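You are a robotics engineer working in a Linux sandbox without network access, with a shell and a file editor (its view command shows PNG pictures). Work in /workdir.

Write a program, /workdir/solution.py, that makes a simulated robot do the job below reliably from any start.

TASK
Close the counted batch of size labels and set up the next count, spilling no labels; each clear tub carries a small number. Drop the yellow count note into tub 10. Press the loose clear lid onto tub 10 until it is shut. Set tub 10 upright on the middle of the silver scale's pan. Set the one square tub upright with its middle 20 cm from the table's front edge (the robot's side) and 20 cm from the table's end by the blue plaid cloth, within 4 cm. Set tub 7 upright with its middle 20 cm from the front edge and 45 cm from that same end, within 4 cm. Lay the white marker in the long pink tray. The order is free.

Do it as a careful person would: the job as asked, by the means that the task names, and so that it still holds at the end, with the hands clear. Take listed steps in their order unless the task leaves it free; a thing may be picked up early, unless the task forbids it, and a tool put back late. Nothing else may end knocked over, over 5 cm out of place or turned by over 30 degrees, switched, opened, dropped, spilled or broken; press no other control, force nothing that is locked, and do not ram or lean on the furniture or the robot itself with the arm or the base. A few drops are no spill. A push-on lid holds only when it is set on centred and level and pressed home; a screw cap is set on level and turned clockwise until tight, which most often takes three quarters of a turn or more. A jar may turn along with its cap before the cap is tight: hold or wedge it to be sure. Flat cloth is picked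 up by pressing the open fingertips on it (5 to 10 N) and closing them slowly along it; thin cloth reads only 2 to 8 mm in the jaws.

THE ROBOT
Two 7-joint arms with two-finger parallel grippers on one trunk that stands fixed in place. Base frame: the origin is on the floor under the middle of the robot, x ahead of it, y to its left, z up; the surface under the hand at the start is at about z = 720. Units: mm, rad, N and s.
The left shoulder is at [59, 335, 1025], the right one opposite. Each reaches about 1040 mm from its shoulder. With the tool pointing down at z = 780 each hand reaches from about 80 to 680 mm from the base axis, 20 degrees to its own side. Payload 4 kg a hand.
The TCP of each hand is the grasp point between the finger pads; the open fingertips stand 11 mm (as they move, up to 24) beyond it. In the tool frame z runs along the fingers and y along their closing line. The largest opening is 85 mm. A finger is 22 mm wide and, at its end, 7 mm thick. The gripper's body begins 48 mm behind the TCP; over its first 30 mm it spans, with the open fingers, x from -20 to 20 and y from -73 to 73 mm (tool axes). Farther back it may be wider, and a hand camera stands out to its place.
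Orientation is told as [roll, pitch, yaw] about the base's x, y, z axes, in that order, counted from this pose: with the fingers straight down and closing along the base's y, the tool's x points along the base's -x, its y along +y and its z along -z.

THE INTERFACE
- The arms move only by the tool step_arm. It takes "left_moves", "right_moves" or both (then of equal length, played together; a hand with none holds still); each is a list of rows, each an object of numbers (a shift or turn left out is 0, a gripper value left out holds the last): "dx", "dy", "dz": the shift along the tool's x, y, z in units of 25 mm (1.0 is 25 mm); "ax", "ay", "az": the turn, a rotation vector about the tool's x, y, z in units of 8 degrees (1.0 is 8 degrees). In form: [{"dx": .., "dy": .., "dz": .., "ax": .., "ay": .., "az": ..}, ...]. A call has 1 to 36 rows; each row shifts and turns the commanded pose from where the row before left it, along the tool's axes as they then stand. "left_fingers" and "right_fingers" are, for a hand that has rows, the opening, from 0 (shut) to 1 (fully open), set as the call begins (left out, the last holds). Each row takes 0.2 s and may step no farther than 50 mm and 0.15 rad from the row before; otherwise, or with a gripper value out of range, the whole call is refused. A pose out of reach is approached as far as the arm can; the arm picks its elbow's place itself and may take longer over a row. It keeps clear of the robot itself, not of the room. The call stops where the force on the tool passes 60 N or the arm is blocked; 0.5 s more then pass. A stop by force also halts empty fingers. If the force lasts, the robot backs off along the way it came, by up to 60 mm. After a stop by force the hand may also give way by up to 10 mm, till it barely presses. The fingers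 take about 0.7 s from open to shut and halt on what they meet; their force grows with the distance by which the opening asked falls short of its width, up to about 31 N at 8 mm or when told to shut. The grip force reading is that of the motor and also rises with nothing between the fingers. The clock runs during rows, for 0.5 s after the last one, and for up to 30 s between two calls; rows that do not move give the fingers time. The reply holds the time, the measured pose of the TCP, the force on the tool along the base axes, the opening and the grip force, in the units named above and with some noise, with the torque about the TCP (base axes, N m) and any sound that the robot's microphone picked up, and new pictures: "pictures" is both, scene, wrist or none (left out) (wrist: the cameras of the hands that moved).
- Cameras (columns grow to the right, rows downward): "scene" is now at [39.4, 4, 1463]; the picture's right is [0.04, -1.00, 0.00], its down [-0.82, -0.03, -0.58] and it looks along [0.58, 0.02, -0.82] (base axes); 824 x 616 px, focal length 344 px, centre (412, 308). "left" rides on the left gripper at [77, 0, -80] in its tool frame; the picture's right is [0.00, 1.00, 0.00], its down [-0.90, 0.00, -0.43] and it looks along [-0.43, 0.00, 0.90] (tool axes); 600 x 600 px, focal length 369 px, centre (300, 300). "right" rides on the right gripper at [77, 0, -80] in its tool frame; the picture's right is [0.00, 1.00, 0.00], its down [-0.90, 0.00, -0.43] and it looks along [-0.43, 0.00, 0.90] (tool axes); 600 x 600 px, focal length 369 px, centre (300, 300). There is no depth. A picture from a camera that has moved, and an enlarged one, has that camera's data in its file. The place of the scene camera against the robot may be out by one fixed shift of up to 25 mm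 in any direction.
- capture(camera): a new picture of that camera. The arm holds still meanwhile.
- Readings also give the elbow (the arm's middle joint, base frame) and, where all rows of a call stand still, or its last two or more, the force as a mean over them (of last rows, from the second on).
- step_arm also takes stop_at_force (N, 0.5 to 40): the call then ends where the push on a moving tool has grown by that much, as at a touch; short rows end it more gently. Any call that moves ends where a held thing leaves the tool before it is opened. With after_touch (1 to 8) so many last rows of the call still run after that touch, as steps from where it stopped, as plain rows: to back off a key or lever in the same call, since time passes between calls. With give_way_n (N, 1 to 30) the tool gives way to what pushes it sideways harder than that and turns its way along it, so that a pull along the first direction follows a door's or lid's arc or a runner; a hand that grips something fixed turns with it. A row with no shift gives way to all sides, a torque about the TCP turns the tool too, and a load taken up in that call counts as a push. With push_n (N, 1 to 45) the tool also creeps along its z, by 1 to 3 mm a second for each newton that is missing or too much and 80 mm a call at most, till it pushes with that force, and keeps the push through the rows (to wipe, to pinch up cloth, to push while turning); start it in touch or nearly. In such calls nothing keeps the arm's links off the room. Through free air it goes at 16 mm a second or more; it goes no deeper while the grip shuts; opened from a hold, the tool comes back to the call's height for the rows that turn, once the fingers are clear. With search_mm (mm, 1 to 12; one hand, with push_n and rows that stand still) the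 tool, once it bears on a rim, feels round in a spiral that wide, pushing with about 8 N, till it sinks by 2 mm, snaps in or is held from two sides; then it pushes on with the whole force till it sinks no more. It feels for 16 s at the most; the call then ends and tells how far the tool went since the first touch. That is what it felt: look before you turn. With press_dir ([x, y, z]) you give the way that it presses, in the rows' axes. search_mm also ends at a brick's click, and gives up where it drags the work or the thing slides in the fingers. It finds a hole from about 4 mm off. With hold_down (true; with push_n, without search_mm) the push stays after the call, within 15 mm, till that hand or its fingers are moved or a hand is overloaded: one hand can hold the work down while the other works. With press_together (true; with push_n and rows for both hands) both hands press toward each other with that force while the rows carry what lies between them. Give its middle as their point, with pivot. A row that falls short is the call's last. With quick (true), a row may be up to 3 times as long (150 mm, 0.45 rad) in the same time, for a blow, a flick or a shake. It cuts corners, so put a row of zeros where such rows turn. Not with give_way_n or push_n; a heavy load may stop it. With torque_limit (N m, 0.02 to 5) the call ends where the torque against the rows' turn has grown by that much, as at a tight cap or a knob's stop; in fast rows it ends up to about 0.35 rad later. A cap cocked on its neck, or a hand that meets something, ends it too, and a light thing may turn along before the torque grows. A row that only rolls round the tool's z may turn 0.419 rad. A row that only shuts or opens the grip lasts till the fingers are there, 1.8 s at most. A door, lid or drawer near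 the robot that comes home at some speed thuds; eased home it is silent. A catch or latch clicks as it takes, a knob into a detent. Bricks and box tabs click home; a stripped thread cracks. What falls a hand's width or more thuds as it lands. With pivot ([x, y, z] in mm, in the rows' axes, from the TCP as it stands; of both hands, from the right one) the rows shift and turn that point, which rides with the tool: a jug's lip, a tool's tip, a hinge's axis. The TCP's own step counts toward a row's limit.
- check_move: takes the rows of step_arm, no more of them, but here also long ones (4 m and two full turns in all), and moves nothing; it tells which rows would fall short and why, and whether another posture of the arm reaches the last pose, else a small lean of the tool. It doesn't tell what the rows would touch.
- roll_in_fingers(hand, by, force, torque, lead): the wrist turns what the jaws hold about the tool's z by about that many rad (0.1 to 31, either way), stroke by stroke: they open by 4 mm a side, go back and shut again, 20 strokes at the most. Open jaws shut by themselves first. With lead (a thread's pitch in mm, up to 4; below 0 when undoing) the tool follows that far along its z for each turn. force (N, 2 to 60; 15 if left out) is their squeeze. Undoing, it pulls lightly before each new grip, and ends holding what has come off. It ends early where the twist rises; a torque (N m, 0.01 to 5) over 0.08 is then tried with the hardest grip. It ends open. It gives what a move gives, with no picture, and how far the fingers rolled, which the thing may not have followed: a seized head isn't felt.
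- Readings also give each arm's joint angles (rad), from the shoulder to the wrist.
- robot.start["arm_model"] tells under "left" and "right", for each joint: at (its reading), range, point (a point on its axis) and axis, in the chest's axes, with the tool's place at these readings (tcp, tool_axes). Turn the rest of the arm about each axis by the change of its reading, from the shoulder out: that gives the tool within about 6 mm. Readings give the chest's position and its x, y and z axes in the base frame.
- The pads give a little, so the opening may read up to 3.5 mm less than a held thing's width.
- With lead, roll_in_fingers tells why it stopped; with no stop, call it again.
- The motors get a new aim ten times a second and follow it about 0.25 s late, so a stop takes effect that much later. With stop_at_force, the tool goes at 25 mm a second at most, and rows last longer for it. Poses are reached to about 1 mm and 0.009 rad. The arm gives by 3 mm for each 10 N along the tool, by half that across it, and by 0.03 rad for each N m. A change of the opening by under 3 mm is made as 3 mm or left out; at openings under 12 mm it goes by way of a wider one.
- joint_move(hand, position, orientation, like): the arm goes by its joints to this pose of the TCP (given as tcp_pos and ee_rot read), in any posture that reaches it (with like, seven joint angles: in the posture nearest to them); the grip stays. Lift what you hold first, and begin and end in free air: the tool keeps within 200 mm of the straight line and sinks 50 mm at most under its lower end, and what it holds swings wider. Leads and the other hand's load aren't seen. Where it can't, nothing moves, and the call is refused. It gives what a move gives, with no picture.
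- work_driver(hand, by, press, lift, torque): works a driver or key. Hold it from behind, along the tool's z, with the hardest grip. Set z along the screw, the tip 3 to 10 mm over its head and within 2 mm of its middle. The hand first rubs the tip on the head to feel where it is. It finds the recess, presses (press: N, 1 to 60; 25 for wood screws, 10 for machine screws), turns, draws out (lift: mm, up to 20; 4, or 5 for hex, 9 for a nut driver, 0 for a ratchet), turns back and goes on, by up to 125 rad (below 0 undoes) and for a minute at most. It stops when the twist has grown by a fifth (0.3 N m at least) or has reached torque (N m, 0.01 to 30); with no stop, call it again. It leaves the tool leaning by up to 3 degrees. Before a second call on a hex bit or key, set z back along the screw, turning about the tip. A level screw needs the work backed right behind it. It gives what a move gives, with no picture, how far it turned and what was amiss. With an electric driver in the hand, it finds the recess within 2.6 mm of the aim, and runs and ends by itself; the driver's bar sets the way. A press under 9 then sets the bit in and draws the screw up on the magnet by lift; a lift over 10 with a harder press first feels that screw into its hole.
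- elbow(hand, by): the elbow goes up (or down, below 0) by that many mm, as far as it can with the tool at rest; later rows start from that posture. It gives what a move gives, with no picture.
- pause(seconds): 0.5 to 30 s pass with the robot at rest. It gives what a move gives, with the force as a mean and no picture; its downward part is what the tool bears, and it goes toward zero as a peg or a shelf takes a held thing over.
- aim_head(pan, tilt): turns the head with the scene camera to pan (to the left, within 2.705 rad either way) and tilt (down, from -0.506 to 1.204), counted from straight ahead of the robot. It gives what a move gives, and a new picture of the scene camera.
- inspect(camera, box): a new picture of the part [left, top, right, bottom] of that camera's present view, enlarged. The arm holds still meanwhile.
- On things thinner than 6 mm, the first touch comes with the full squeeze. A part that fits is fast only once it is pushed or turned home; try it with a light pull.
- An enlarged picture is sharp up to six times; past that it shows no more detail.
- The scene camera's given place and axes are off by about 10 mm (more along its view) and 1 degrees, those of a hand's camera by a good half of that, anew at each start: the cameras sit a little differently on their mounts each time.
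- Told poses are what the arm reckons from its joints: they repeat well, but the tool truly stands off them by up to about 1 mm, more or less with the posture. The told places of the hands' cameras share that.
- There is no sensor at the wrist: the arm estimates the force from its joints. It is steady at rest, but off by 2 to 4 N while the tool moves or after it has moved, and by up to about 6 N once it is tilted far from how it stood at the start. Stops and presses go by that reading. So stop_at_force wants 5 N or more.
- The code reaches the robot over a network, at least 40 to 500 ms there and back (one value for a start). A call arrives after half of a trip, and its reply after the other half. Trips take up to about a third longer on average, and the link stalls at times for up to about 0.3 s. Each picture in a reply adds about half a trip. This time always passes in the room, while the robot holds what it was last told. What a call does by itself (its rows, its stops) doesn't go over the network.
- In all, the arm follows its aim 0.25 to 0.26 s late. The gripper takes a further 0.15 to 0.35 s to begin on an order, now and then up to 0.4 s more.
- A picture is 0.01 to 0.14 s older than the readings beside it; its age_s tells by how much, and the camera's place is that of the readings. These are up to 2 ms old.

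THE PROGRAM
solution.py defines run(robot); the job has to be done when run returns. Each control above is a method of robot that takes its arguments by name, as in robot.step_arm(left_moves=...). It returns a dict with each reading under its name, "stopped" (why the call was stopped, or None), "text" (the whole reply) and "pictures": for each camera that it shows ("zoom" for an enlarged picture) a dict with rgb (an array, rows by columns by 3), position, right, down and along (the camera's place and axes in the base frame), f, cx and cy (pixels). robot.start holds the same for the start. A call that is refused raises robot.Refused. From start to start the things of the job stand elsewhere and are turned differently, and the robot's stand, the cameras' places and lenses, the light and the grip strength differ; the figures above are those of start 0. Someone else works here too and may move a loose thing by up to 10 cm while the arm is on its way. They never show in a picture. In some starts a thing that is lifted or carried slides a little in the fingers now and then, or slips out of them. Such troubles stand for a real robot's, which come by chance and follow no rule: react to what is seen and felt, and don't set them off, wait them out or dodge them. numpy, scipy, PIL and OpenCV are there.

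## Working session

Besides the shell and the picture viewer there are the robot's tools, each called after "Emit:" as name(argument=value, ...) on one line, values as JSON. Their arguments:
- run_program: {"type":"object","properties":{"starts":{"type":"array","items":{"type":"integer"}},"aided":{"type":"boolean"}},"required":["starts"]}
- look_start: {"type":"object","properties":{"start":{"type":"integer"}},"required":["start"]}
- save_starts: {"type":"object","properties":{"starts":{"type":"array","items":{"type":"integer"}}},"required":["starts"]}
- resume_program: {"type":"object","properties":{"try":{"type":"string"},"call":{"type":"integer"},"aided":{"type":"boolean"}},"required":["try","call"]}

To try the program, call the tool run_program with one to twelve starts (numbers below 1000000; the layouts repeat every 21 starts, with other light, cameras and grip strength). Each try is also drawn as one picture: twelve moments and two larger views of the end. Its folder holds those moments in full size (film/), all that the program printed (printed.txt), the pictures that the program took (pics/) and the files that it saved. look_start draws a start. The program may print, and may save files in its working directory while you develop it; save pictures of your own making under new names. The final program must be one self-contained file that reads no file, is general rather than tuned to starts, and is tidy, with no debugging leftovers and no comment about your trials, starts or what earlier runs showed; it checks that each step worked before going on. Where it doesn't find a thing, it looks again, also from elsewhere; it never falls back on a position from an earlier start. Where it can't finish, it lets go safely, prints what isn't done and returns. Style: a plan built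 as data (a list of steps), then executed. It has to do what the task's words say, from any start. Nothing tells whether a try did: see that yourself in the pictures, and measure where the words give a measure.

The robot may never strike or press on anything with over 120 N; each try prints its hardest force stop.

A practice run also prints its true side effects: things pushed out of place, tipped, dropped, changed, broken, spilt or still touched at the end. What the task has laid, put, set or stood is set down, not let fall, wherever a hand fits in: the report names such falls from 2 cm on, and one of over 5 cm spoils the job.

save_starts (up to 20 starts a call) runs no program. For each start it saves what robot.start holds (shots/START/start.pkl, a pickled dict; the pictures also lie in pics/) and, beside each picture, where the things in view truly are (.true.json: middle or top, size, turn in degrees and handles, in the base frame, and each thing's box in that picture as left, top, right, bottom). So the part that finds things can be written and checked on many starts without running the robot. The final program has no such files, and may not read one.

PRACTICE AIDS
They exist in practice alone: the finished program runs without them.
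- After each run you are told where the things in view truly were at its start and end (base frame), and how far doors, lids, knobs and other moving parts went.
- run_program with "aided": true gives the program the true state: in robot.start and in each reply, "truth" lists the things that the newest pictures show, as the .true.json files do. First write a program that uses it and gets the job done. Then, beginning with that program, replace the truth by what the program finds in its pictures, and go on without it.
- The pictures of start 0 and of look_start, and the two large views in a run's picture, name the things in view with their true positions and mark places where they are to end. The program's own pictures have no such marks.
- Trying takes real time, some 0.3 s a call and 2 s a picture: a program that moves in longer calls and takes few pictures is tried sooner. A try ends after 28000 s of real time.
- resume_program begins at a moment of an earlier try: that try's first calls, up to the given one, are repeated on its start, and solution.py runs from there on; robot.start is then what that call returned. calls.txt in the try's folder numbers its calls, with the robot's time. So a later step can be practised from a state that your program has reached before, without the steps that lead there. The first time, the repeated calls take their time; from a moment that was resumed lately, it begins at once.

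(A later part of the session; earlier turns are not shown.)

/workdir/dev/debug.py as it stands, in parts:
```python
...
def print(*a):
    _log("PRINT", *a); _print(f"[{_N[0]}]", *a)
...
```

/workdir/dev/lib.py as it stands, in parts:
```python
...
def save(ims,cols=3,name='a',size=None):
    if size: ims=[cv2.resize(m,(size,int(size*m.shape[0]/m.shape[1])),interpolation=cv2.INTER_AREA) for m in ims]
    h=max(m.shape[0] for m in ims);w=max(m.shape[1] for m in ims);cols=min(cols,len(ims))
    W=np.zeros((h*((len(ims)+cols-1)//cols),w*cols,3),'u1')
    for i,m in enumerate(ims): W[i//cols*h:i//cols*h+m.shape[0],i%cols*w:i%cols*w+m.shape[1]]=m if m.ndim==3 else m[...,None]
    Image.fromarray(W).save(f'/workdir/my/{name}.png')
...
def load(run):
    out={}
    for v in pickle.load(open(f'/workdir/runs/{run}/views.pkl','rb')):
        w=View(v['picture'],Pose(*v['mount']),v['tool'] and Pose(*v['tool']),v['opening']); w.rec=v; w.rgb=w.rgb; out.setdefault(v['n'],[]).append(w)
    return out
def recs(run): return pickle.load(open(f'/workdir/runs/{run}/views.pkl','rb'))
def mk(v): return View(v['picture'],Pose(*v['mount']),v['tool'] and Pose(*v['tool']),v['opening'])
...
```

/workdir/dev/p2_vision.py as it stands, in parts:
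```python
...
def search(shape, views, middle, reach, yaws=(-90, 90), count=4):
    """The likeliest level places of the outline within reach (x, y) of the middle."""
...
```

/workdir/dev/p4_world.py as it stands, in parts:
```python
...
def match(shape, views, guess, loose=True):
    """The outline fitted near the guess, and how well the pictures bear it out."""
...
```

```bash
cd /workdir && cat > dev/lg.sh <<'EOF'
#!/bin/sh
# lg.sh run from to [f]: compact log; f = only fits/prints
awk -v a=$2 -v b=$3 '{n=substr($1,2)+0; if(n>=a&&n<=b) print}' /workdir/runs/$1/log.txt | { [ "$4" = f ] && grep -E 'fit|PRINT|=====|number|heard|stopped' || cat; } | sed -E "s/ t[0-9]+ / /; s/step_ //; s/\{'(left|right)_fingers': ([0-9.]+)\}/f\2/; s/\{'stop_at_force': ([0-9]+)\}/s\1/; s/ +/ /g; s/\[ /[/g; s/ ?\] ?/] /g; s/\.\]/]/g; s/-0\. /0 /g; s/\. / /g; s/\[\"stopped in row ([0-9]+) \([a-z ]+\): the force on the tool changed.*/TOUCH\1/; s/ tilt 0.0//; s/tilt (0|None) ?$//" | cut -c1-150
EOF
chmod +x dev/lg.sh; dev/lg.sh 015_start8 83 160 | grep -v -E 'joint|f1.0|f0.31'; dev/lg.sh 015_start8 225 376 f
```

```text
[84] number 10
[88] r 2 [552.8 -123.3 855] [0 0 -179] w 25.9 F [-1.3, -0.7, 1.3] 
[89] fit the lid [552.9 -73.3 724] yaw 1.0 s 1.00 v 0.88 ERR [0.9 -0.3] -0.0 truez 723.0 
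[90] r 3 [553.5 -122.4 779.6] [0 0 -179] w 25.9 F [-1.5, 0.0, 0.9] 
[91] r 3 s8 [554.6 -123.1 751.5] [0 0 -179] w 25.9 F [-1.5, 0.5, 2.1] 
[92] r 6 s5 [553.8 -123.1 745.4] [0 0 -179] w 25.9 F [-1.2, -0.7, 2.4] TOUCH6
[93] r 1 [553.7 -123.1 745.4] [0 0 -179] w 25.9 F [-0.9, 0.5, 1.4] 
[94] r 1 f0.0 [553.6 -123.7 745.5] [0 0 -179] w 12.0 F [-0.1, 0.8, 1.9] 
[95] r 1 [553.5 -123.5 745.5] [0 0 -179] w 12.0 F [-0.2, 0.8, 1.7] 
[96] r 9 [553.2 -122.7 797.9] [0 0 -179] w 0.0 F [-0.5, -0.8, -0.5] ['stopped in row 7 (right hand): the held thing left the tool; the commanded pose 
[96] PRINT press the lid onto tub 10: what the right hand held has left its fingers
[97] r 1 f0.14 [553.2 -122.8 797.8] [0 0 -179] w 12.0 F [-0.2, -0.8, -0.3] 
[98] r 1 [553.2 -122.7 797.8] [0 0 -179] w 12.0 F [-0.2, -0.8, -0.3] 
[99] r 4 [552.8 -122.8 901] [0 0 -179] w 12.0 F [0.7, -1.0, -0.1] 
[101] r 3 [499.6 -74.3 857.1] [0 15 180] w 85.2 F [-1.9, -0.2, 1.1] 
[102] fit the lid [552.8 -73.3 724] yaw 1.5 s 0.35 v 1.00 
[102] fit the lid [553 -81.9 724] yaw 1.4 s 1.00 v 1.00 ERR [1 0.1] 0.4 truez 723.0 
[102] fit the lid [533.2 -82.4 724] yaw 1.3 s 0.65 v 1.00 ERR [-18.8 -0.4] 0.3 truez 723.0 
[102] fit the lid [532.5 -81.7 723.4] yaw 1.4 tilt 3.4 s 0.64 v 1.00 ERR [-19.5 0.3] 0.4 truez 723.0 
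[102] fit the lid [508 30.4 779] yaw 19.6 s 0.72 v 0.59 ERR [-44 112.4] 18.6 truez 723.0 
[102] fit the lid [509.5 33.1 773.9] yaw 19.8 tilt 1.8 s 0.83 v 0.59 ERR [-42.5 115.1] 18.8 truez 723.0 
[102] fit the lid [534.6 -67 779] yaw 1.4 s 0.45 v 0.95 
[102] fit the lid [533 -67 778.5] yaw 2.3 tilt 4.0 s 0.49 v 0.96 
[103] r 4 [454.4 31.4 909.2] [0 15 -180] w 85.2 F [-0.7, 0.4, 0.3] 
[104] fit tub 10 [509 33.9 776.5] yaw 19.7 s 0.99 v 1.00 ERR [0 0.9] -0.3 truez 749.0 
[108] l 2 [551.4 -32.5 855.6] [0 0 1] w 25.9 F [0.0, 1.5, 1.4] 
[109] fit the lid [551.8 -81.7 724] yaw 1.1 s 1.00 v 0.88 ERR [-0.2 0.3] 0.1 truez 723.0 
[110] l 3 [551.2 -32.1 779.8] [0 0 1] w 25.9 F [-0.6, 0.9, 0.9] 
[111] l 3 s8 [550.4 -31.5 750.3] [0 0 1] w 25.9 F [0.1, 2.0, 0.4] 
[112] l 5 s5 [551.1 -31.9 745.2] [0 0 1] w 25.9 F [-0.3, 2.0, 1.3] TOUCH5
[113] l 1 [551.2 -32 745.4] [0 0 1] w 25.9 F [0.1, 1.6, 0.5] 
[114] l 1 f0.0 [550.9 -32 745.8] [0 0 1] w 12.0 F [-0.7, 1.8, 2.5] 
[115] l 1 [550.8 -31.9 745.8] [0 0 1] w 12.0 F [-0.2, 1.9, 1.2] 
[116] l 9 [551.6 -31.9 816.2] [0 0 1] w 12.0 F [0.8, 1.9, 1.2] 
[117] l 9 [492.9 80.8 816.8] [0 0 20] w 12.0 F [0.9, 1.7, 0.7] 
[118] l 3 [464.1 93.4 845.5] [0 0 20] w 12.0 F [0.4, 1.0, 0.9] 
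[119] fit tub 10 [506.1 32.8 776.5] yaw 16.2 s 0.19 v 0.60 
[119] fit the lid [480.2 48 824.1] yaw 20.8 tilt 0.1 s 1.00 v 0.35 ERR [0.2 1] 0.8 truez 823.0 
[119] PRINT press the lid onto tub 10: tub 10 is no longer where it was
[120] l 11 s8 [550.5 -31.8 844.8] [0 0 1] w 12.0 F [-0.8, 2.0, 0.5] 
[121] l 33 s5 [551.3 -32.6 746.1] [0 0 1] w 12.0 F [1.1, 1.1, 2.1] 
[122] l 1 f0.28 [551.2 -32.6 746.1] [0 0 1] w 24.0 F [0.9, 0.9, 1.7] 
[123] l 1 [551.3 -32.6 746.2] [0 0 1] w 24.0 F [1.1, 0.8, 1.8] 
[124] l 5 [550.4 -31.7 899.6] [0 0 1] w 24.0 F [0.5, 0.7, 1.0] 
[128] r 2 [560.7 -134.3 857.3] [0 15 -80] w 85.2 F [-0.7, -1.4, 1.2] 
[129] fit the lid [552.9 -81 724] yaw 1.2 s 1.00 v 1.00 ERR [0.9 -0] 0.2 truez 723.0 
[130] r 4 [519.1 -19.7 910.1] [0 15 -80] w 85.2 F [0.4, -1.7, 1.3] 
[131] fit tub 10 [508.5 30.9 776.5] yaw 18.5 s 0.33 v 1.00 
[131] fit tub 10 [497.1 67.6 776.5] yaw 15.2 s 1.00 v 1.00 ERR [-0.9 0.6] 0.2 truez 749.0 
[131] fit tub 10 [478.9 36.2 776.5] yaw -74.7 s 0.50 v 1.00 
[131] fit tub 10 [479.8 38.3 778.2] yaw -73.2 tilt 5.3 s 0.51 v 1.00 ERR [-18.2 -28.7] 1.8 truez 749.0 
[132] r 2 [506.6 14.8 909.1] [0 15 -80] w 85.2 F [0.3, -0.1, 1.3] 
[133] fit tub 10 [498.6 67 776.5] yaw 15.3 s 1.00 v 1.00 ERR [0.6 0] 0.3 truez 749.0 
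[136] r 2 [553.3 -130.5 855] [0 0 -178] w 25.6 F [-0.7, -0.1, 0.6] 
[137] fit the lid [552.6 -81.3 724] yaw 1.3 s 1.00 v 0.88 ERR [0.6 -0.3] 0.3 truez 723.0 
[138] r 3 [554.1 -132.1 780.6] [0 0 -179] w 25.6 F [-0.4, 0.8, 2.1] 
[139] r 3 s8 [554 -131 750.4] [0 0 -179] w 25.6 F [-0.2, 0.2, 1.5] 
[140] r 5 s5 [553.9 -131.2 745.1] [0 0 -179] w 25.6 F [-0.6, -1.3, 2.8] TOUCH5
[141] r 1 [554.1 -130.8 746.2] [0 0 -179] w 25.6 F [-0.9, -0.9, 0.6] 
[142] r 1 f0.0 [554 -130.8 746.3] [0 0 -178] w 12.0 F [-0.6, -1.0, 1.0] 
[143] r 1 [554 -130.8 746.3] [0 0 -178] w 12.0 F [0.0, -0.9, 1.5] 
[144] r 9 [554.1 -131.1 815.5] [0 0 -179] w 0.0 F [0.6, 0.0, 0.5] ['stopped in row 9 (right hand): the held thing left the tool; the commanded pose is
[144] PRINT press the lid onto tub 10: what the right hand held has left its fingers
[145] r 1 f0.14 [554.1 -131.2 815.3] [0 0 -179] w 12.0 F [-0.6, -0.7, 0.0] 
[146] r 1 [554.1 -131.2 815.4] [0 0 -179] w 12.0 F [-0.6, -0.7, 0.0] 
[147] r 3 [553.5 -131.3 900.5] [0 0 -179] w 12.0 F [-1.7, -0.3, 0.2] 
[147] ===== lay the marker in the tray
[149] r 4 [622.8 -185.7 966.2] [0 15 180] w 85.2 F [-0.8, -1.6, 0.5] 
[150] fit the tray [676.8 -185.9 727.5] yaw -90.0 s 1.00 v 1.00 ERR [1.8 -0.9] -0.0 truez 725.0 
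[152] r 2 [724.7 28.6 860.2] [0 15 -160] w 85.2 F [-0.8, 0.2, 1.1] 
[153] fit the marker [777.1 47.7 727] yaw 52.4 s 1.00 v 1.00 ERR [-6.9 -10.3] -0.6 truez 727.0 tilt 90
[154] r 3 [715 25.4 899.7] [0 15 -160] w 85.2 F [0.3, -0.2, 0.2] 
[156] r 1 f0.28 [737.5 24.4 900.1] [8 22 -125] w 24.4 F [-0.2, -0.6, 1.2] 
[157] r 2 [737.9 25.8 850.6] [9 22 -125] w 24.4 F [-0.4, -0.9, 0.8] 
[158] fit the marker [777 47.5 727] yaw 52.6 s 1.00 v 1.00 ERR [-7 -10.5] -0.4 truez 727.0 tilt 90
[159] r 3 [762.3 39.7 780.3] [9 22 -124] w 24.4 F [-0.8, -0.5, -0.6] 
[160] r 3 s8 [773.4 48.7 754.2] [8 22 -124] w 24.4 F [-0.7, -1.1, 0.8] 
[228] fit tub 10 [496.9 67.1 776.5] yaw 15.1 s 1.00 v 0.58 ERR [-1.1 0.1] 0.1 truez 749.0 
[228] fit the lid [471.6 83.9 824.7] yaw 17.2 tilt 0.1 s 1.00 v 0.33 ERR [-0.4 0.9] 2.2 truez 823.0 
[238] fit the lid [497.2 65.6 779] yaw 13.5 s 1.00 v 1.00 ERR [-0.8 -0.4] -0.5 truez 778.0 
[241] fit the lid [497.2 65.9 779] yaw 13.3 s 1.00 v 0.85 ERR [-0.8 -0.1] -0.7 truez 778.0 
[244] l 5 s5 [497.2 65.8 800.2] [0 0 20] w 0.0 F [-0.1, 1.4, 2.7] TOUCH5
[246] l 5 {'push_n': 30} [498 64.5 798] [0 -1 20] w 0.0 F [-4.9, 6.5, 30.6] ['heard: snap'] 
[247] ===== lay the marker in the tray
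[252] fit the tray [677.2 -185.4 727.5] yaw -89.9 s 1.00 v 1.00 ERR [1.2 -0.4] 0.1 truez 725.0 
[254] fit the marker [678.5 -200.6 731] yaw 90.3 s 1.00 v 1.00 ERR [0.5 -12.6] 0.3 truez 731.0 tilt 90
[254] ===== set tub 10 on the scale
[258] fit the scale [519.9 -250.1 737.5] yaw 179.9 s 0.83 v 0.95 ERR [-0.1 -0.1] -0.1 truez 729.0 
[258] fit the scale [519.9 -250.1 737.5] yaw -0.1 s 0.80 v 0.95 ERR [-0.1 -0.1] -0.1 truez 729.0 
[258] fit the scale [544.9 -225.2 737.5] yaw -90.0 s 0.42 v 1.00 
[261] fit tub 10 with its lid [498.5 65.1 778] yaw 13.7 s 1.00 v 1.00 ERR [0.5 0.1] -0.3 truez 777.0 
[264] fit tub 10 with its lid [498.5 64.9 778] yaw 13.6 s 0.93 v 0.88 ERR [0.5 -0.1] -0.4 truez 777.0 
[267] r 5 s5 [510.9 16.7 798.7] [0 0 -166] w 25.9 F [-0.3, -0.6, 3.6] TOUCH5
[280] fit the scale [521.3 -250.1 737.5] yaw 179.8 s 0.62 v 0.95 ERR [1.3 -0.1] -0.2 truez 729.0 
[280] fit the scale [521.3 -250.1 737.5] yaw -0.1 s 0.62 v 0.95 ERR [1.3 -0.1] -0.1 truez 729.0 
[280] fit the scale [546.1 -250.6 737.5] yaw -0.6 s 0.44 v 0.76 
[283] fit the scale [521.1 -249.5 737.5] yaw 179.9 s 0.71 v 1.00 ERR [1.1 0.5] -0.1 truez 729.0 
[283] fit the scale [521.1 -249.5 737.5] yaw -0.1 s 0.70 v 1.00 ERR [1.1 0.5] -0.1 truez 729.0 
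[283] fit the scale [575.6 -250.2 737.5] yaw -0.3 s 0.51 v 0.89 ERR [55.6 -0.2] -0.3 truez 729.0 
[312] fit the scale [521 -250.1 737.5] yaw 179.9 s 0.61 v 0.97 ERR [1 -0.1] -0.1 truez 729.0 
[312] fit the scale [521.1 -250.1 737.5] yaw -0.1 s 0.61 v 0.97 ERR [1.1 -0.1] -0.1 truez 729.0 
[312] fit the scale [543.3 -250.5 737.5] yaw -0.6 s 0.41 v 0.89 
[315] fit the scale [521.2 -250.1 737.5] yaw 179.7 s 0.78 v 1.00 ERR [1.2 -0.1] -0.3 truez 729.0 
[315] fit the scale [521.2 -249.9 737.5] yaw -0.2 s 0.78 v 1.00 ERR [1.2 0.1] -0.2 truez 729.0 
[315] fit the scale [544.5 -250 737.5] yaw -0.2 s 0.61 v 1.00 ERR [24.5 -0] -0.2 truez 729.0 
[317] fit tub 10 with its lid [537.9 -244.7 795.5] yaw -0.0 s 0.59 v 1.00 ERR [0.9 0.3] -0.0 truez 795.0 
[317] fit tub 10 with its lid [609.7 -221.4 778] yaw -87.5 s 0.37 v 0.96 
[317] fit tub 10 with its lid [607.9 -221.4 778.2] yaw -88.7 tilt 4.0 s 0.36 v 0.96 
[317] fit tub 10 with its lid [582.2 -232.8 778] yaw -0.0 s 0.33 v 0.97 
[317] fit tub 10 with its lid [581.8 -232 784] yaw 0.4 tilt 7.7 s 0.38 v 0.97 
[317] fit tub 10 with its lid [537.9 -244.7 795.5] yaw -0.0 s 0.59 v 1.00 ERR [0.9 0.3] -0.0 truez 795.0 
[317] fit tub 10 with its lid [539.9 -244.6 794.9] yaw -0.7 tilt 3.6 s 0.69 v 1.00 ERR [2.9 0.4] -0.7 truez 795.0 
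[317] fit tub 10 with its lid [574.8 -240.6 795.5] yaw 5.1 s 0.29 v 0.97 
[317] fit tub 10 with its lid [567.3 -240.5 812] yaw 0.1 tilt 6.7 s 0.55 v 0.97 ERR [30.3 4.5] 0.1 truez 795.0 
[319] fit tub 10 with its lid [537.8 -245 795.5] yaw 0.0 s 0.62 v 1.00 ERR [0.8 -0] 0.0 truez 795.0 
[319] fit tub 10 with its lid [611.2 -221.9 778] yaw -89.7 s 0.31 v 0.96 
[319] fit tub 10 with its lid [609.4 -220 783.2] yaw -88.7 tilt 4.7 s 0.31 v 0.95 
[319] fit tub 10 with its lid [585.3 -207.7 778] yaw 0.3 s 0.25 v 0.97 
[319] fit tub 10 with its lid [587 -206.4 774.7] yaw 1.2 tilt 1.7 s 0.28 v 0.97 
[319] fit tub 10 with its lid [537.8 -245 795.5] yaw 0.0 s 0.62 v 1.00 ERR [0.8 -0] 0.0 truez 795.0 
[319] fit tub 10 with its lid [537.7 -245 795.4] yaw 0.1 tilt 0.4 s 0.60 v 1.00 ERR [0.7 0] 0.1 truez 795.0 
[319] fit tub 10 with its lid [563.5 -219.1 795.5] yaw -89.8 s 0.38 v 1.00 
[319] fit tub 10 with its lid [563.7 -218.9 795.5] yaw -90.0 tilt 1.1 s 0.38 v 1.00 
[348] fit tub 10 with its lid [558.5 349.4 778] yaw 90.0 s 0.50 v 1.00 
[348] fit tub 10 with its lid [577.7 375.4 778] yaw 0.1 s 0.55 v 1.00 
[348] fit tub 10 with its lid [576.6 376.8 773.9] yaw 0.0 tilt 0.1 s 0.71 v 1.00 
[348] fit tub 10 with its lid [551.8 349.5 778] yaw 90.0 s 0.60 v 1.00 
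[348] fit tub 10 with its lid [551.2 350.4 775.3] yaw 90.0 s 0.76 v 1.00 
[348] fit tub 10 with its lid [582.2 369.2 795.5] yaw -0.0 s 0.56 v 1.00 
[348] fit tub 10 with its lid [581.7 369.8 793.5] yaw -0.1 tilt 0.3 s 0.72 v 1.00 
[348] fit tub 10 with its lid [582.2 324.3 795.5] yaw 0.0 s 0.58 v 1.00 
[348] fit tub 10 with its lid [581.9 323.5 793.5] yaw -0.1 tilt 0.5 s 0.72 v 1.00 
[350] fit tub 10 with its lid [552.4 348.1 778] yaw 90.2 s 0.64 v 1.00 
[350] fit tub 10 with its lid [578.1 373.9 778] yaw 0.1 s 0.60 v 1.00 
[350] fit tub 10 with its lid [580.1 371.6 785.5] yaw 0.2 tilt 1.4 s 0.74 v 1.00 
[350] fit tub 10 with its lid [552.4 343.6 778] yaw -89.8 s 0.63 v 1.00 
[350] fit tub 10 with its lid [554.2 345.3 785.6] yaw -90.1 tilt 1.9 s 0.73 v 1.00 
[350] fit tub 10 with its lid [556.3 349.5 795.5] yaw 90.2 s 0.53 v 1.00 
[350] fit tub 10 with its lid [554.2 345.3 785.6] yaw 89.9 tilt 2.1 s 0.74 v 1.00 
[350] fit tub 10 with its lid [575.7 323.6 795.5] yaw -0.0 s 0.54 v 1.00 
[350] fit tub 10 with its lid [573 323.7 797.7] yaw 1.1 tilt 4.0 s 0.62 v 1.00 
[352] fit tub 10 with its lid [581.9 326 778] yaw 0.1 s 0.56 v 1.00 
[352] fit tub 10 with its lid [576.3 319.1 778] yaw 0.1 s 0.53 v 1.00 
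[352] fit tub 10 with its lid [575.4 318.2 775.2] yaw -0.1 tilt 0.4 s 0.71 v 1.00 
[352] fit tub 10 with its lid [576.1 376.6 778] yaw 0.0 s 0.58 v 1.00 
[352] fit tub 10 with its lid [575.5 378.1 775.1] yaw 0.3 tilt 0.8 s 0.68 v 1.00 
[352] fit tub 10 with its lid [557 349.7 795.5] yaw -89.9 s 0.53 v 1.00 
[352] fit tub 10 with its lid [554.1 347.6 786.5] yaw -89.5 tilt 1.8 s 0.78 v 1.00 
[352] fit tub 10 with its lid [575.7 323.8 795.5] yaw -0.0 s 0.51 v 1.00 
[352] fit tub 10 with its lid [578.8 321.3 785.8] yaw 0.2 tilt 0.9 s 0.78 v 1.00 
[354] fit tub 10 with its lid [576.7 374.1 778] yaw 0.0 s 0.56 v 1.00 
[354] fit tub 10 with its lid [576.8 316.7 778] yaw 0.1 s 0.54 v 1.00 
[354] fit tub 10 with its lid [579.8 320.9 785.4] yaw -0.0 tilt 1.0 s 0.71 v 1.00 
[354] fit tub 10 with its lid [576.7 374.1 778] yaw 0.0 s 0.56 v 1.00 
[354] fit tub 10 with its lid [580.5 372.2 785.8] yaw 0.4 tilt 2.4 s 0.73 v 1.00 
[354] fit tub 10 with its lid [557 351.4 795.5] yaw 90.1 s 0.50 v 1.00 
[354] fit tub 10 with its lid [553.4 346.9 785.2] yaw 90.4 tilt 1.0 s 0.78 v 1.00 
[354] fit tub 10 with its lid [601.4 344.4 795.5] yaw 90.0 s 0.53 v 1.00 
[354] fit tub 10 with its lid [603.3 345.1 788.2] yaw 91.4 tilt 4.3 s 0.72 v 1.00 
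[356] fit tub 10 with its lid [582.1 325.5 778] yaw -0.0 s 0.56 v 1.00 
[356] fit tub 10 with its lid [577.5 319.1 778] yaw -0.1 s 0.55 v 1.00 
[356] fit tub 10 with its lid [578.7 321 785.6] yaw 0.3 tilt 2.5 s 0.73 v 1.00 
[356] fit tub 10 with its lid [551.6 345.1 778] yaw 90.0 s 0.54 v 1.00 
[356] fit tub 10 with its lid [553.7 346.4 785.1] yaw 89.8 tilt 0.8 s 0.79 v 1.00 
[356] fit tub 10 with its lid [557 342.8 795.5] yaw 90.1 s 0.51 v 1.00 
[356] fit tub 10 with its lid [553.7 346.4 785.1] yaw 89.8 tilt 0.9 s 0.79 v 1.00 
[356] fit tub 10 with its lid [602.5 349 795.5] yaw -90.0 s 0.51 v 1.00 
[356] fit tub 10 with its lid [605.1 347.2 786.3] yaw -90.4 tilt 1.7 s 0.76 v 1.00 
[358] fit tub 10 with its lid [582.8 373.8 778] yaw -0.0 s 0.53 v 1.00 
[358] fit tub 10 with its lid [576.9 373.8 778] yaw 0.0 s 0.53 v 1.00 
[358] fit tub 10 with its lid [576 374.3 775.4] yaw 0.1 tilt 0.1 s 0.68 v 1.00 
[358] fit tub 10 with its lid [576.1 311.6 778] yaw 2.2 s 0.29 v 1.00 
[358] fit tub 10 with its lid [576 314.7 775.4] yaw -0.2 tilt 0.2 s 0.68 v 1.00 
[358] fit tub 10 with its lid [557.3 343.6 795.5] yaw -90.0 s 0.54 v 1.00 
[358] fit tub 10 with its lid [554.3 345.6 786.6] yaw -90.2 tilt 0.9 s 0.79 v 1.00 
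[358] fit tub 10 with its lid [602.3 343.7 795.5] yaw -90.1 s 0.55 v 1.00 
[358] fit tub 10 with its lid [605.3 345.7 786.7] yaw -89.9 tilt 0.9 s 0.74 v 1.00 
[360] fit tub 10 with its lid [602.9 343 795.5] yaw -90.1 s 0.53 v 1.00 
[360] fit tub 10 with its lid [581.4 375.3 778] yaw 0.1 s 0.51 v 1.00 
[360] fit tub 10 with its lid [582.5 377 773.2] yaw -0.1 tilt 0.4 s 0.68 v 1.00 
[360] fit tub 10 with its lid [607.2 349.4 778] yaw 90.0 s 0.59 v 1.00 
[360] fit tub 10 with its lid [607.8 350.9 775.3] yaw 89.8 tilt 1.2 s 0.67 v 1.00 
[360] fit tub 10 with its lid [602.8 343.1 795.5] yaw -90.1 s 0.53 v 1.00 
[360] fit tub 10 with its lid [605.1 346.3 786] yaw -90.0 tilt 0.9 s 0.74 v 1.00 
[360] fit tub 10 with its lid [553.7 343 795.5] yaw 90.3 s 0.31 v 0.96 
[360] fit tub 10 with its lid [553.6 346.5 785.7] yaw 90.0 tilt 0.2 s 0.74 v 1.00 
[362] fit tub 10 with its lid [581.4 373.1 778] yaw 0.0 s 0.53 v 1.00 
[362] fit tub 10 with its lid [577 373 778] yaw -0.0 s 0.55 v 1.00 
[362] fit tub 10 with its lid [578.7 371.5 785.3] yaw -0.2 tilt 1.3 s 0.76 v 1.00 
[362] fit tub 10 with its lid [607.2 342.7 778] yaw -90.0 s 0.50 v 1.00 
[362] fit tub 10 with its lid [604.9 345.4 785.5] yaw -89.9 tilt 1.0 s 0.76 v 1.00 
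[362] fit tub 10 with its lid [556.8 343.5 795.5] yaw 90.0 s 0.55 v 1.00 
[362] fit tub 10 with its lid [553.6 345.6 785.1] yaw 90.0 tilt 0.5 s 0.77 v 1.00 
[362] fit tub 10 with its lid [582.7 324.1 795.5] yaw 0.1 s 0.58 v 1.00 
[362] fit tub 10 with its lid [584.2 324.3 798.1] yaw -0.5 tilt 2.5 s 0.65 v 1.00 
[364] fit tub 10 with its lid [582.3 322.8 795.5] yaw 0.0 s 0.59 v 1.00 
[364] fit tub 10 with its lid [606.9 349 778] yaw -90.0 s 0.55 v 1.00 
[364] fit tub 10 with its lid [604.4 347.1 785.9] yaw -90.4 tilt 2.2 s 0.74 v 1.00 
[364] fit tub 10 with its lid [577 319 778] yaw -0.0 s 0.59 v 1.00 
[364] fit tub 10 with its lid [577.8 320.8 785.6] yaw 0.6 tilt 3.4 s 0.74 v 1.00 
[364] fit tub 10 with its lid [556.3 342.5 795.5] yaw -89.8 s 0.54 v 1.00 
[364] fit tub 10 with its lid [553.4 346.6 785.3] yaw -89.7 tilt 0.9 s 0.78 v 1.00 
[364] fit tub 10 with its lid [576.2 368.4 795.5] yaw 0.1 s 0.71 v 1.00 
[364] fit tub 10 with its lid [579.2 372 785.2] yaw 0.2 tilt 0.8 s 0.73 v 1.00 
[366] fit tub 10 with its lid [576.6 369.6 795.5] yaw 0.2 s 0.72 v 1.00 
[366] fit tub 10 with its lid [577.7 373.4 778] yaw 0.0 s 0.53 v 1.00 
[366] fit tub 10 with its lid [579.2 371.8 785.2] yaw -0.2 tilt 1.3 s 0.76 v 1.00 
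[366] fit tub 10 with its lid [551.9 347.5 778] yaw 90.1 s 0.53 v 1.00 
[366] fit tub 10 with its lid [554.4 345.2 786.2] yaw 89.6 tilt 2.2 s 0.79 v 1.00 
[366] fit tub 10 with its lid [556.7 343.8 795.5] yaw 90.1 s 0.51 v 1.00 
[366] fit tub 10 with its lid [554.3 345.3 786] yaw 89.6 tilt 1.9 s 0.79 v 1.00 
[366] fit tub 10 with its lid [602.4 343.8 795.5] yaw -90.1 s 0.54 v 1.00 
[366] fit tub 10 with its lid [605.3 345.8 785.4] yaw -89.9 tilt 1.1 s 0.73 v 1.00 
[368] fit tub 10 with its lid [600.2 350.2 778] yaw 90.1 s 0.51 v 1.00 
[368] fit tub 10 with its lid [549.6 348.8 778] yaw 90.0 s 0.54 v 0.95 
[368] fit tub 10 with its lid [547.7 349.7 774.5] yaw 89.9 tilt 0.7 s 0.72 v 0.96 
[368] fit tub 10 with its lid [575.5 374.6 778] yaw 0.1 s 0.69 v 1.00 
[368] fit tub 10 with its lid [574.8 375.3 776.2] yaw 0.1 tilt 0.1 s 0.68 v 1.00 
[368] fit tub 10 with its lid [583.7 368.5 795.5] yaw -0.0 s 0.54 v 1.00 
[368] fit tub 10 with its lid [583.2 369.1 793.8] yaw 0.1 tilt 0.5 s 0.59 v 1.00 
[368] fit tub 10 with its lid [576.4 323.9 795.5] yaw -0.1 s 0.73 v 0.91 
[370] fit tub 10 with its lid [576 323.4 795.5] yaw -0.2 s 0.53 v 1.00 
[370] fit tub 10 with its lid [577 319.2 778] yaw -0.0 s 0.51 v 1.00 
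[370] fit tub 10 with its lid [579.3 321.1 785.7] yaw 0.0 tilt 0.7 s 0.74 v 1.00 
[370] fit tub 10 with its lid [577.1 376.3 778] yaw 0.0 s 0.55 v 1.00 
[370] fit tub 10 with its lid [579.6 372.7 785.8] yaw 0.1 tilt 0.4 s 0.74 v 1.00 
[370] fit tub 10 with its lid [576 323.4 795.5] yaw -0.2 s 0.53 v 1.00 
[370] fit tub 10 with its lid [579.2 321.1 785.6] yaw 0.1 tilt 0.8 s 0.74 v 1.00 
[370] fit tub 10 with its lid [556.7 342.7 795.5] yaw -90.0 s 0.51 v 1.00 
[370] fit tub 10 with its lid [553.8 347.1 785.9] yaw -89.9 tilt 0.5 s 0.76 v 1.00 
[372] fit tub 10 with its lid [577 373.8 778] yaw 0.0 s 0.54 v 1.00 
[372] fit tub 10 with its lid [576.9 373.8 778] yaw 0.0 s 0.55 v 1.00 
[372] fit tub 10 with its lid [575.9 374.3 775.2] yaw -0.0 tilt 0.1 s 0.67 v 1.00 
[372] fit tub 10 with its lid [551.1 347.8 778] yaw -90.0 s 0.51 v 0.96 
[372] fit tub 10 with its lid [549.5 348.7 773.6] yaw -90.2 tilt 0.6 s 0.70 v 0.99 
[372] fit tub 10 with its lid [557.2 343.8 795.5] yaw -90.0 s 0.55 v 0.95 
[372] fit tub 10 with its lid [556.2 343.8 794] yaw -90.3 tilt 1.9 s 0.54 v 0.95 
[372] fit tub 10 with its lid [602 343.8 795.5] yaw -90.1 s 0.56 v 1.00 
[372] fit tub 10 with its lid [604.5 345.3 787.3] yaw -89.4 tilt 2.4 s 0.73 v 1.00 
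[374] fit tub 10 with its lid [603.5 350.1 778] yaw 86.5 s 0.47 v 1.00 
[374] fit tub 10 with its lid [606.2 344 778] yaw -90.0 s 0.56 v 1.00 
[374] fit tub 10 with its lid [604.6 346.3 785.3] yaw -90.0 tilt 0.4 s 0.72 v 1.00 
[374] fit tub 10 with its lid [550.1 343.9 778] yaw -89.9 s 0.58 v 1.00 
[374] fit tub 10 with its lid [553.4 346 785.4] yaw -90.1 tilt 1.0 s 0.74 v 1.00 
[374] fit tub 10 with its lid [576.7 369.2 795.5] yaw 0.0 s 0.65 v 1.00 
[374] fit tub 10 with its lid [575.5 369.6 798.3] yaw -0.5 tilt 4.3 s 0.65 v 1.00 
[374] fit tub 10 with its lid [576.6 323.7 795.5] yaw -0.0 s 0.55 v 1.00 
[374] fit tub 10 with its lid [575.7 325.6 799.5] yaw -0.1 tilt 1.6 s 0.64 v 1.00 
[376] fit tub 10 with its lid [576.4 369.5 795.5] yaw 0.1 s 0.65 v 1.00 
[376] fit tub 10 with its lid [581.6 373.1 778] yaw -0.0 s 0.54 v 1.00 
[376] fit tub 10 with its lid [579.9 371.5 785.5] yaw 0.2 tilt 1.5 s 0.76 v 1.00 
[376] fit tub 10 with its lid [607.5 347.2 778] yaw -89.9 s 0.53 v 1.00 
[376] fit tub 10 with its lid [605.3 346 785.2] yaw -90.1 tilt 0.7 s 0.72 v 1.00 
[376] fit tub 10 with its lid [556.5 349.4 795.5] yaw -89.9 s 0.54 v 1.00 
[376] fit tub 10 with its lid [553.8 345.6 785.7] yaw -89.9 tilt 0.6 s 0.79 v 1.00 
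[376] fit tub 10 with its lid [582.4 323.6 795.5] yaw 0.1 s 0.58 v 1.00 
[376] fit tub 10 with its lid [579.5 319.9 785.2] yaw 0.1 tilt 0.6 s 0.73 v 1.00 
[376] PRINT set tub 10 on the scale: tub 10 with its lid is not to be seen
[376] ===== set the square tub in its place
```

```bash
cd /workdir && cat > dev/lg.sh <<'EOF'
#!/usr/bin/env python3
# lg.sh run from to [f]: compact log, best fit of each thing a call; f = only fits/prints
import sys,re
run,a,b=sys.argv[1],int(sys.argv[2]),int(sys.argv[3]); only=len(sys.argv)>4
L=[l.rstrip('\n') for l in open(f'/workdir/runs/{run}/log.txt') if l.startswith('[') and a<=int(l[1:l.index(']')])<=b]
best={}
for l in L:
    m=re.match(r'\[(\d+)\] +fit ([^\[]+)\[.* s ([\d.]+) v',l)
    if m and float(m[3])>best.get((m[1],m[2]),(-1,))[0]: best[m[1],m[2]]=(float(m[3]),l)
keep={v[1] for v in best.values()}
for l in L:
    if ' fit ' in l:
        if l not in keep: continue
        keep.discard(l)
    elif only and not re.search('PRINT|=====|number|heard|left the tool',l): continue
    l=re.sub(r' t\d+ ',' ',l).replace('step_ ','').replace(' tilt 0.0','')
    l=re.sub(r"\{'\w+_fingers': ([\d.]+)\}",r'f\1',l); l=re.sub(r"\{'stop_at_force': (\d+)\}",r's\1',l)
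    l=re.sub(r'\["stopped in row (\d+) \([a-z ]+\): the force on the tool changed.*',r'TOUCH\1',l); l=re.sub(r"\['stopped in row (\d+) \([a-z ]+\): the held thing left.*",r'LEFT\1',l)
    l=re.sub(r'tilt (0|None|90) *$','',l); l=re.sub(r' +',' ',l).replace('[ ','[').replace(' ]',']').replace('.]',']').replace('-0. ','0 ').replace('. ',' ')
    if not re.search('TOUCH|push|LEFT| s\d',l): l=re.sub(r' F \[.*?\]','',l)
    print(l[:150])
EOF
dev/lg.sh 015_start8 62 84; dev/lg.sh 015_start8 104 108;  dev/lg.sh 015_start8 262 279; dev/lg.sh 015_start0 100 403 f | grep -v -E "lid \[[0-9.]+ [23][0-9][0-9]" | awk 'NR<14||/PRINT|=====|square|tub 7|number/' | head -60
```

```text
[62] l 10 [480 412.3 850.2] [0 0 -180] w 1.6 
[63] l 14 [485.7 69.3 876.3] [0 0 -171] w 1.6 
[64] fit tub 10 [486 69 776.5] yaw 9.5 s 0.94 v 0.82 ERR [-1 -1] 0.5 truez 749.0 
[65] l 1 [486.4 69.1 876.9] [1 0 -170] w 1.6 
[66] l 8 s8 [482.1 89.7 800.5] [30 0 -170] w 1.6 F [2.0, 2.0, -0.3] 
[67] l 1 f0.33 [482.2 89.7 800.5] [30 0 -170] w 28.3 
[68] l 1 [482.2 89.6 800.5] [30 0 -170] w 28.3 
[69] l 4 [479.8 103.6 827.3] [30 0 -170] w 28.3 
[70] l 3 [475.3 133.7 899] [30 0 -170] w 28.3 
[71] joint l 0 [432.9 69.6 908.8] [0 15 180] w 28.3 
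[72] l 1 f1.0 [432.8 69.5 908.9] [0 15 180] w 85.2 
[73] ===== press the lid onto tub 10
[74] joint l 0 [497 -69.9 899.5] [0 15 180] w 85.2 
[75] l 2 [497 -70 857.1] [0 15 -180] w 85.2 
[76] fit the lid [551.7 -73.2 724] yaw 1.0 s 1.00 v 1.00 ERR [-0.3 -0.2] 0.0 truez 723.0 
[77] l 3 [486.7 -69.9 900.1] [0 15 -180] w 85.2 
[78] joint l 0 [432 69.4 910.1] [0 15 180] w 85.2 
[79] fit tub 10 [508.2 31.8 776.5] yaw 20.7 s 0.97 v 1.00 ERR [-0.8 -0.2] -0.3 truez 749.0 
[80] l 2 [454.9 31.6 907.9] [0 15 -180] w 85.2 
[81] fit tub 10 [508.6 31.4 776.5] yaw 20.7 s 0.99 v 1.00 ERR [-0.4 -0.6] -0.3 truez 749.0 
[82] joint l 0 [351.2 -11.3 933.3] [-13 -25 40] w 85.2 
[84] number 10
[104] fit tub 10 [509 33.9 776.5] yaw 19.7 s 0.99 v 1.00 ERR [0 0.9] -0.3 truez 749.0 
[105] joint r 0 [399.7 -520.3 1040] [0 0 -90] w 85.2 
[106] joint l 0 [551.7 -32.4 899.8] [0 0 1] w 85.2 
[107] l 1 f0.31 [551.9 -32.1 900.1] [0 0 1] w 25.9 
[108] l 2 [551.4 -32.5 855.6] [0 0 1] w 25.9 
[262] r 1 f0.31 [443.4 65.9 910.5] [0 15 180] w 25.9 
[263] r 3 [509.7 16.7 909.7] [0 0 -166] w 25.9 
[264] fit tub 10 with its lid [498.5 64.9 778] yaw 13.6 s 0.93 v 0.88 ERR [0.5 -0.1] -0.4 truez 777.0 
[265] r 3 [511 15.9 834] [0 0 -166] w 25.9 
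[266] r 3 s8 [510.4 16.7 804.8] [0 0 -167] w 25.9 F [-0.6, -0.5, 1.2] 
[267] r 5 s5 [510.9 16.7 798.7] [0 0 -166] w 25.9 F [-0.3, -0.6, 3.6] TOUCH5
[268] r 1 [510.6 16.1 798.7] [0 0 -166] w 26.4 
[269] r 1 f0.0 [510.5 16.2 799.3] [0 0 -166] w 12.0 
[270] r 1 [510.5 16.2 799.3] [0 0 -166] w 12.0 
[271] r 5 [511.1 16.7 832.6] [0 0 -166] w 12.0 
[272] r 16 [536.5 -300.2 832.8] [0 0 -180] w 12.0 
[273] r 1 [538.4 -300.8 826.5] [0 0 -180] w 12.0 
[274] r 5 s5 [538 -300.7 817.2] [-1 0 -180] w 12.0 F [0.5, -0.7, 4.9] 
[275] r 1 f0.31 [537.9 -300.6 816.4] [-1 0 -180] w 25.9 
[276] r 1 [538 -300.5 816.4] [-1 0 -180] w 25.9 
[277] r 4 [538.2 -301 846.2] [-1 0 -180] w 25.9 
[278] r 1 f1.0 [538.2 -300.7 846.1] [-1 0 -180] w 85.2 
[279] r 3 [467.6 -250.4 870.2] [0 15 180] w 85.2 
[110] fit tub 10 [490.1 39.9 770.9] yaw 0.0 tilt 0.3 s 1.00 v 0.82 ERR [0.1 -0.1] 0.0 truez 749.0 
[119] ===== press the lid onto tub 10
[123] fit the lid [451.9 -119.4 724] yaw 0.0 s 1.00 v 1.00 ERR [1.9 0.6] 0.0 truez 723.0 
[126] fit tub 10 [491.9 40.7 776.5] yaw 0.1 s 1.00 v 1.00 ERR [1.9 0.7] 0.1 truez 749.0 
[130] fit the lid [451.1 -119.6 724] yaw 0.0 s 1.00 v 0.87 ERR [1.1 0.4] 0.0 truez 723.0 
[140] fit tub 10 [490.2 40.4 776.5] yaw -0.1 s 1.00 v 0.55 ERR [0.2 0.4] -0.1 truez 749.0 
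[140] fit the lid [514.9 16.2 824.9] yaw 1.2 tilt 0.1 s 1.00 v 0.32 ERR [-0.1 -0.8] 1.2 truez 823.0 
[149] fit the lid [490.6 41.3 779] yaw -0.8 s 1.00 v 1.00 ERR [0.6 0.3] 0.2 truez 778.0 
[152] fit the lid [490.6 40.7 779] yaw -0.9 s 1.00 v 0.83 ERR [0.6 -0.3] 0.1 truez 778.0 
[157] r 5 {'push_n': 30} [492.4 42.8 797.7] [0 0 -180] w 0.0 F [-6.0, -5.5, 29.4] ['heard: snap']
[158] ===== lay the marker in the tray
[162] fit the tray [576.7 -298.6 727.5] yaw -87.9 s 1.00 v 1.00 ERR [1.7 0.4] 0.1 truez 725.0 
[165] fit the marker [677.4 -1.6 727] yaw 52.5 s 0.98 v 1.00 ERR [-6.6 -9.6] -0.5 truez 727.0 
[189] ===== set tub 10 on the scale
[295] PRINT set tub 10 on the scale: no hand can bring tub 10 with its lid to its place
[295] ===== set the square tub in its place
[297] fit the square tub [705.5 203.9 789.2] yaw -0.0 s 0.79 v 0.92 ERR [5.5 -2.1] -0.0 truez 756.0 
[299] fit the square tub [702.9 203.9 789.2] yaw -0.1 s 0.84 v 1.00 ERR [2.9 -2.1] -0.1 truez 756.0 
[302] fit the square tub [699.9 207.6 789.2] yaw 0.0 s 0.52 v 0.91 ERR [-0.1 1.6] 0.0 truez 756.0 
[302] PRINT set the square tub in its place: the square tub is no longer where it was
[305] fit the square tub [701.7 208 785] yaw -0.0 tilt 3.8 s 0.78 v 1.00 ERR [1.7 2] -0.0 truez 756.0 
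[307] fit the square tub [702.1 204.6 789.2] yaw 90.0 s 0.78 v 0.96 ERR [2.1 -1.4] 0.0 truez 756.0 
[309] fit the square tub [701.4 207.5 784.8] yaw 90.0 tilt 3.6 s 0.79 v 1.00 ERR [1.4 1.5] 0.0 truez 756.0 
[311] fit the square tub [705.4 205.5 783.4] yaw 90.7 tilt 3.6 s 0.78 v 1.00 ERR [5.4 -0.5] 0.7 truez 756.0 
[339] fit the square tub [704.5 205.7 785.1] yaw -90.1 tilt 3.2 s 0.91 v 0.86 ERR [4.5 -0.3] -0.1 truez 756.0 
[341] fit the square tub [700.5 205.5 784.1] yaw 90.0 tilt 0.2 s 0.78 v 1.00 ERR [0.5 -0.5] -0.0 truez 756.0 
[343] fit the square tub [701.6 204.5 785.3] yaw 0.0 tilt 3.3 s 0.85 v 0.96 ERR [1.6 -1.5] 0.0 truez 756.0 
[345] fit the square tub [705.1 206.3 786.2] yaw -0.4 tilt 3.3 s 0.87 v 0.97 ERR [5.1 0.3] -0.4 truez 756.0 
[347] fit the square tub [700.9 206.6 783.8] yaw -0.0 tilt 0.1 s 0.78 v 1.00 ERR [0.9 0.6] -0.0 truez 756.0 
[350] fit the square tub [703.9 207.6 786.2] yaw 0.4 tilt 3.3 s 0.65 v 0.91 ERR [3.9 1.6] 0.4 truez 756.0 
[365] fit the square tub [484.4 294 783.5] yaw -89.4 tilt 0.2 s 1.00 v 1.00 ERR [0.4 -1] -0.4 truez 756.0 
[365] ===== set tub 7 in its place
[369] fit tub 7 [780.3 -84 761] yaw -10.9 s 1.00 v 1.00 ERR [2.3 0] 0.1 truez 742.0 
[373] number 7
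[378] fit tub 7 [778.2 -84.9 761] yaw -12.3 s 0.53 v 1.00 ERR [0.2 -0.9] -1.3 truez 742.0 
[378] PRINT set tub 7 in its place: tub 7 is no longer where it was
[384] fit tub 7 [780.1 -84 761] yaw -10.9 s 1.00 v 1.00 ERR [2.1 -0] 0.1 truez 742.0 
[390] fit tub 7 [778.2 -85 761] yaw -12.2 s 0.53 v 1.00 ERR [0.2 -1] -1.2 truez 742.0 
[390] PRINT set tub 7 in its place: tub 7 is no longer where it was
[396] fit tub 7 [780.3 -84.2 761] yaw -10.9 s 1.00 v 1.00 ERR [2.3 -0.2] 0.1 truez 742.0 
[402] fit tub 7 [778.3 -84.5 761] yaw -11.8 s 0.55 v 1.00 ERR [0.3 -0.5] -0.8 truez 742.0 
[402] PRINT set tub 7 in its place: tub 7 is no longer where it was/workdir/dev/lg.sh:20: SyntaxWarning: invalid escape sequence '\d'
  if not re.search('TOUCH|push|LEFT| s\d',l): l=re.sub(r' F \[.*?\]','',l)
/workdir/dev/lg.sh:20: SyntaxWarning: invalid escape sequence '\d'
  if not re.search('TOUCH|push|LEFT| s\d',l): l=re.sub(r' F \[.*?\]','',l)
/workdir/dev/lg.sh:20: SyntaxWarning: invalid escape sequence '\d'
  if not re.search('TOUCH|push|LEFT| s\d',l): l=re.sub(r' F \[.*?\]','',l)
/workdir/dev/lg.sh:20: SyntaxWarning: invalid escape sequence '\d'
  if not re.search('TOUCH|push|LEFT| s\d',l): l=re.sub(r' F \[.*?\]','',l)
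```

```bash
cd /workdir && sed -i "s/re.search('TOUCH/re.search(r'TOUCH/" dev/lg.sh; grep -h -E "mount|table \[" runs/015_start0/log.txt runs/015_start8/log.txt runs/014_start8/log.txt; python3 -c "
import pickle,numpy as np
M=pickle.load(open('dev/mounts.pkl','rb'))
for k in M:
    if k[0] in (0,8): print(k,np.round(M[k],2))
"; dev/lg.sh 015_start0 27 118 f; dev/lg.sh 015_start0 189 295 f
```

```text
[27] mount left [ 7.1 -5.3 12.3] [ 0.1 -0.5  0.4]
[27] mount right [-2.   1.3  2.2] [-0.1 -0.2  0.6]
[27] table [283.3 495.3 720. ] 0.16 1
[27] mount left [ 0.  -2.   2.1] [-0.4 -0.9  0.1]
[27] mount right [-3.3 -0.3 -8.8] [ 0.6  0.  -0.7]
[27] table [381.5 547.6 720. ] -0.19 1
[27] mount left [ 0.2 -1.7  2.2] [-0.4 -0.9  0.1]
[27] mount right [-4.1 -0.2 -9.1] [ 0.6  0.1 -0.7]
[27] table [381.3 547.4 720. ] -0.2 1
(8, 'left') [-0.97 -1.8   1.06 -0.33 -0.7  -0.11]
(8, 'right') [-3.24 -0.7  -8.27  0.57 -0.01 -0.7 ]
(0, 'left') [ 6.56 -2.52  6.06  0.38 -0.39  0.38]
(0, 'right') [-3.51  1.73  2.26  0.06  0.06  0.68]
[27] ===== drop the note into tub 10
[30] fit tub 10 [724 202.4 774.4] yaw -89.9 tilt 0.5 s 0.72 v 0.88 ERR [234 162.4] 0.1 truez 749.0 
[32] fit tub 10 [824.4 204.2 777] yaw -90.3 tilt 6.1 s 0.83 v 1.00 ERR [334.4 164.2] -0.3 truez 749.0 
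[35] number 1
[38] number None
[66] fit tub 10 [724 202.3 774.5] yaw 90.1 tilt 0.6 s 0.72 v 0.88 ERR [234 162.3] 0.1 truez 749.0 
[68] fit tub 10 [824.4 204.4 777.4] yaw -90.4 tilt 5.6 s 0.85 v 1.00 ERR [334.4 164.4] -0.4 truez 749.0 
[71] number 1
[74] number 1
[76] fit tub 10 [490.8 39.4 770.9] yaw 0.1 tilt 0.3 s 1.00 v 1.00 ERR [0.8 -0.6] 0.1 truez 749.0 
[79] number 10
[82] fit the note [490.3 259.4 721] yaw 19.6 s 0.89 v 1.00 ERR [0.3 -0.6] 19.6 truez 721.0 
[87] fit the note [492.2 259.7 721] yaw 19.6 s 1.00 v 1.00 ERR [2.2 -0.3] 19.6 truez 721.0 
[97] fit the note [382.2 489.1 721] yaw 0.8 s 0.75 v 1.00 ERR [1.2 -1.9] 0.8 truez 721.0 
[110] fit tub 10 [490.1 39.9 770.9] yaw 0.0 tilt 0.3 s 1.00 v 0.82 ERR [0.1 -0.1] 0.0 truez 749.0 
[189] fit the marker [577.9 -310.8 731] yaw 93.0 s 1.00 v 1.00 ERR [1.9 -11.8] -0.0 truez 731.0 
[189] ===== set tub 10 on the scale
[193] fit the scale [421.3 -298.5 737.5] yaw -179.9 s 0.61 v 0.91 ERR [1.3 1.5] 0.1 truez 729.0 
[196] fit the scale [421.1 -298.3 737.5] yaw 180.0 s 0.91 v 1.00 ERR [1.1 1.7] -0.0 truez 729.0 
[198] fit tub 10 with its lid [490.3 42.1 778] yaw -0.9 s 1.00 v 1.00 ERR [0.3 1.1] 0.1 truez 777.0 
[201] fit tub 10 with its lid [491.3 42.7 778] yaw -0.9 s 1.00 v 0.87 ERR [1.3 1.7] 0.1 truez 777.0 
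[217] fit the scale [422.3 -298.3 737.5] yaw -0.0 s 0.61 v 1.00 ERR [2.3 1.7] -0.0 truez 729.0 
[220] fit the scale [421.7 -298.5 737.5] yaw 0.1 s 0.68 v 1.00 ERR [1.7 1.5] 0.1 truez 729.0 
[249] fit the scale [422.5 -299.7 737.5] yaw -179.9 s 0.59 v 0.98 ERR [2.5 0.3] 0.1 truez 729.0 
[252] fit the scale [422.5 -298.6 737.5] yaw 179.9 s 0.78 v 1.00 ERR [2.5 1.4] -0.1 truez 729.0 
[254] fit tub 10 with its lid [433.9 -289.9 804.5] yaw -0.0 tilt 1.0 s 0.77 v 1.00 ERR [-2.1 3.1] -0.0 truez 795.0 
[256] fit tub 10 with its lid [438.9 -292 795.6] yaw -0.8 tilt 4.1 s 0.69 v 1.00 ERR [2.9 1] -0.8 truez 795.0 
[285] fit tub 10 with its lid [955.8 306.2 778] yaw 0.1 s 0.92 v 0.50 
[287] fit tub 10 with its lid [953.1 195.8 782.1] yaw 0.4 tilt 2.6 s 0.87 v 0.90 
[289] fit tub 10 with its lid [960.9 307.1 775] yaw 0.1 tilt 0.4 s 0.88 v 1.00 
[291] fit tub 10 with its lid [956.6 305.5 778] yaw 0.0 s 0.98 v 0.56 
[293] fit tub 10 with its lid [948.5 193.9 778] yaw 0.1 s 0.83 v 1.00 
[295] fit tub 10 with its lid [950.9 204 788] yaw -0.0 tilt 0.6 s 0.78 v 1.00 
[295] PRINT set tub 10 on the scale: no hand can bring tub 10 with its lid to its place
[295] ===== set the square tub in its place
```

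```bash
cd /workdir && cat > dev/t2.py <<'EOF'
exec(open('dev/lib.py').read())
ims=[]
for run,ns in (('015_start8',(258,280,317)),('015_start0',(193,254,256))):
    B={v['n']:v for v in recs(run)}
    for n in ns:
        w=mk(B[n]); ims.append(w.rgb.astype('u1'))
save(ims,3,size=520)
EOF
python3 dev/t2.py
```

```text
(no output)
```

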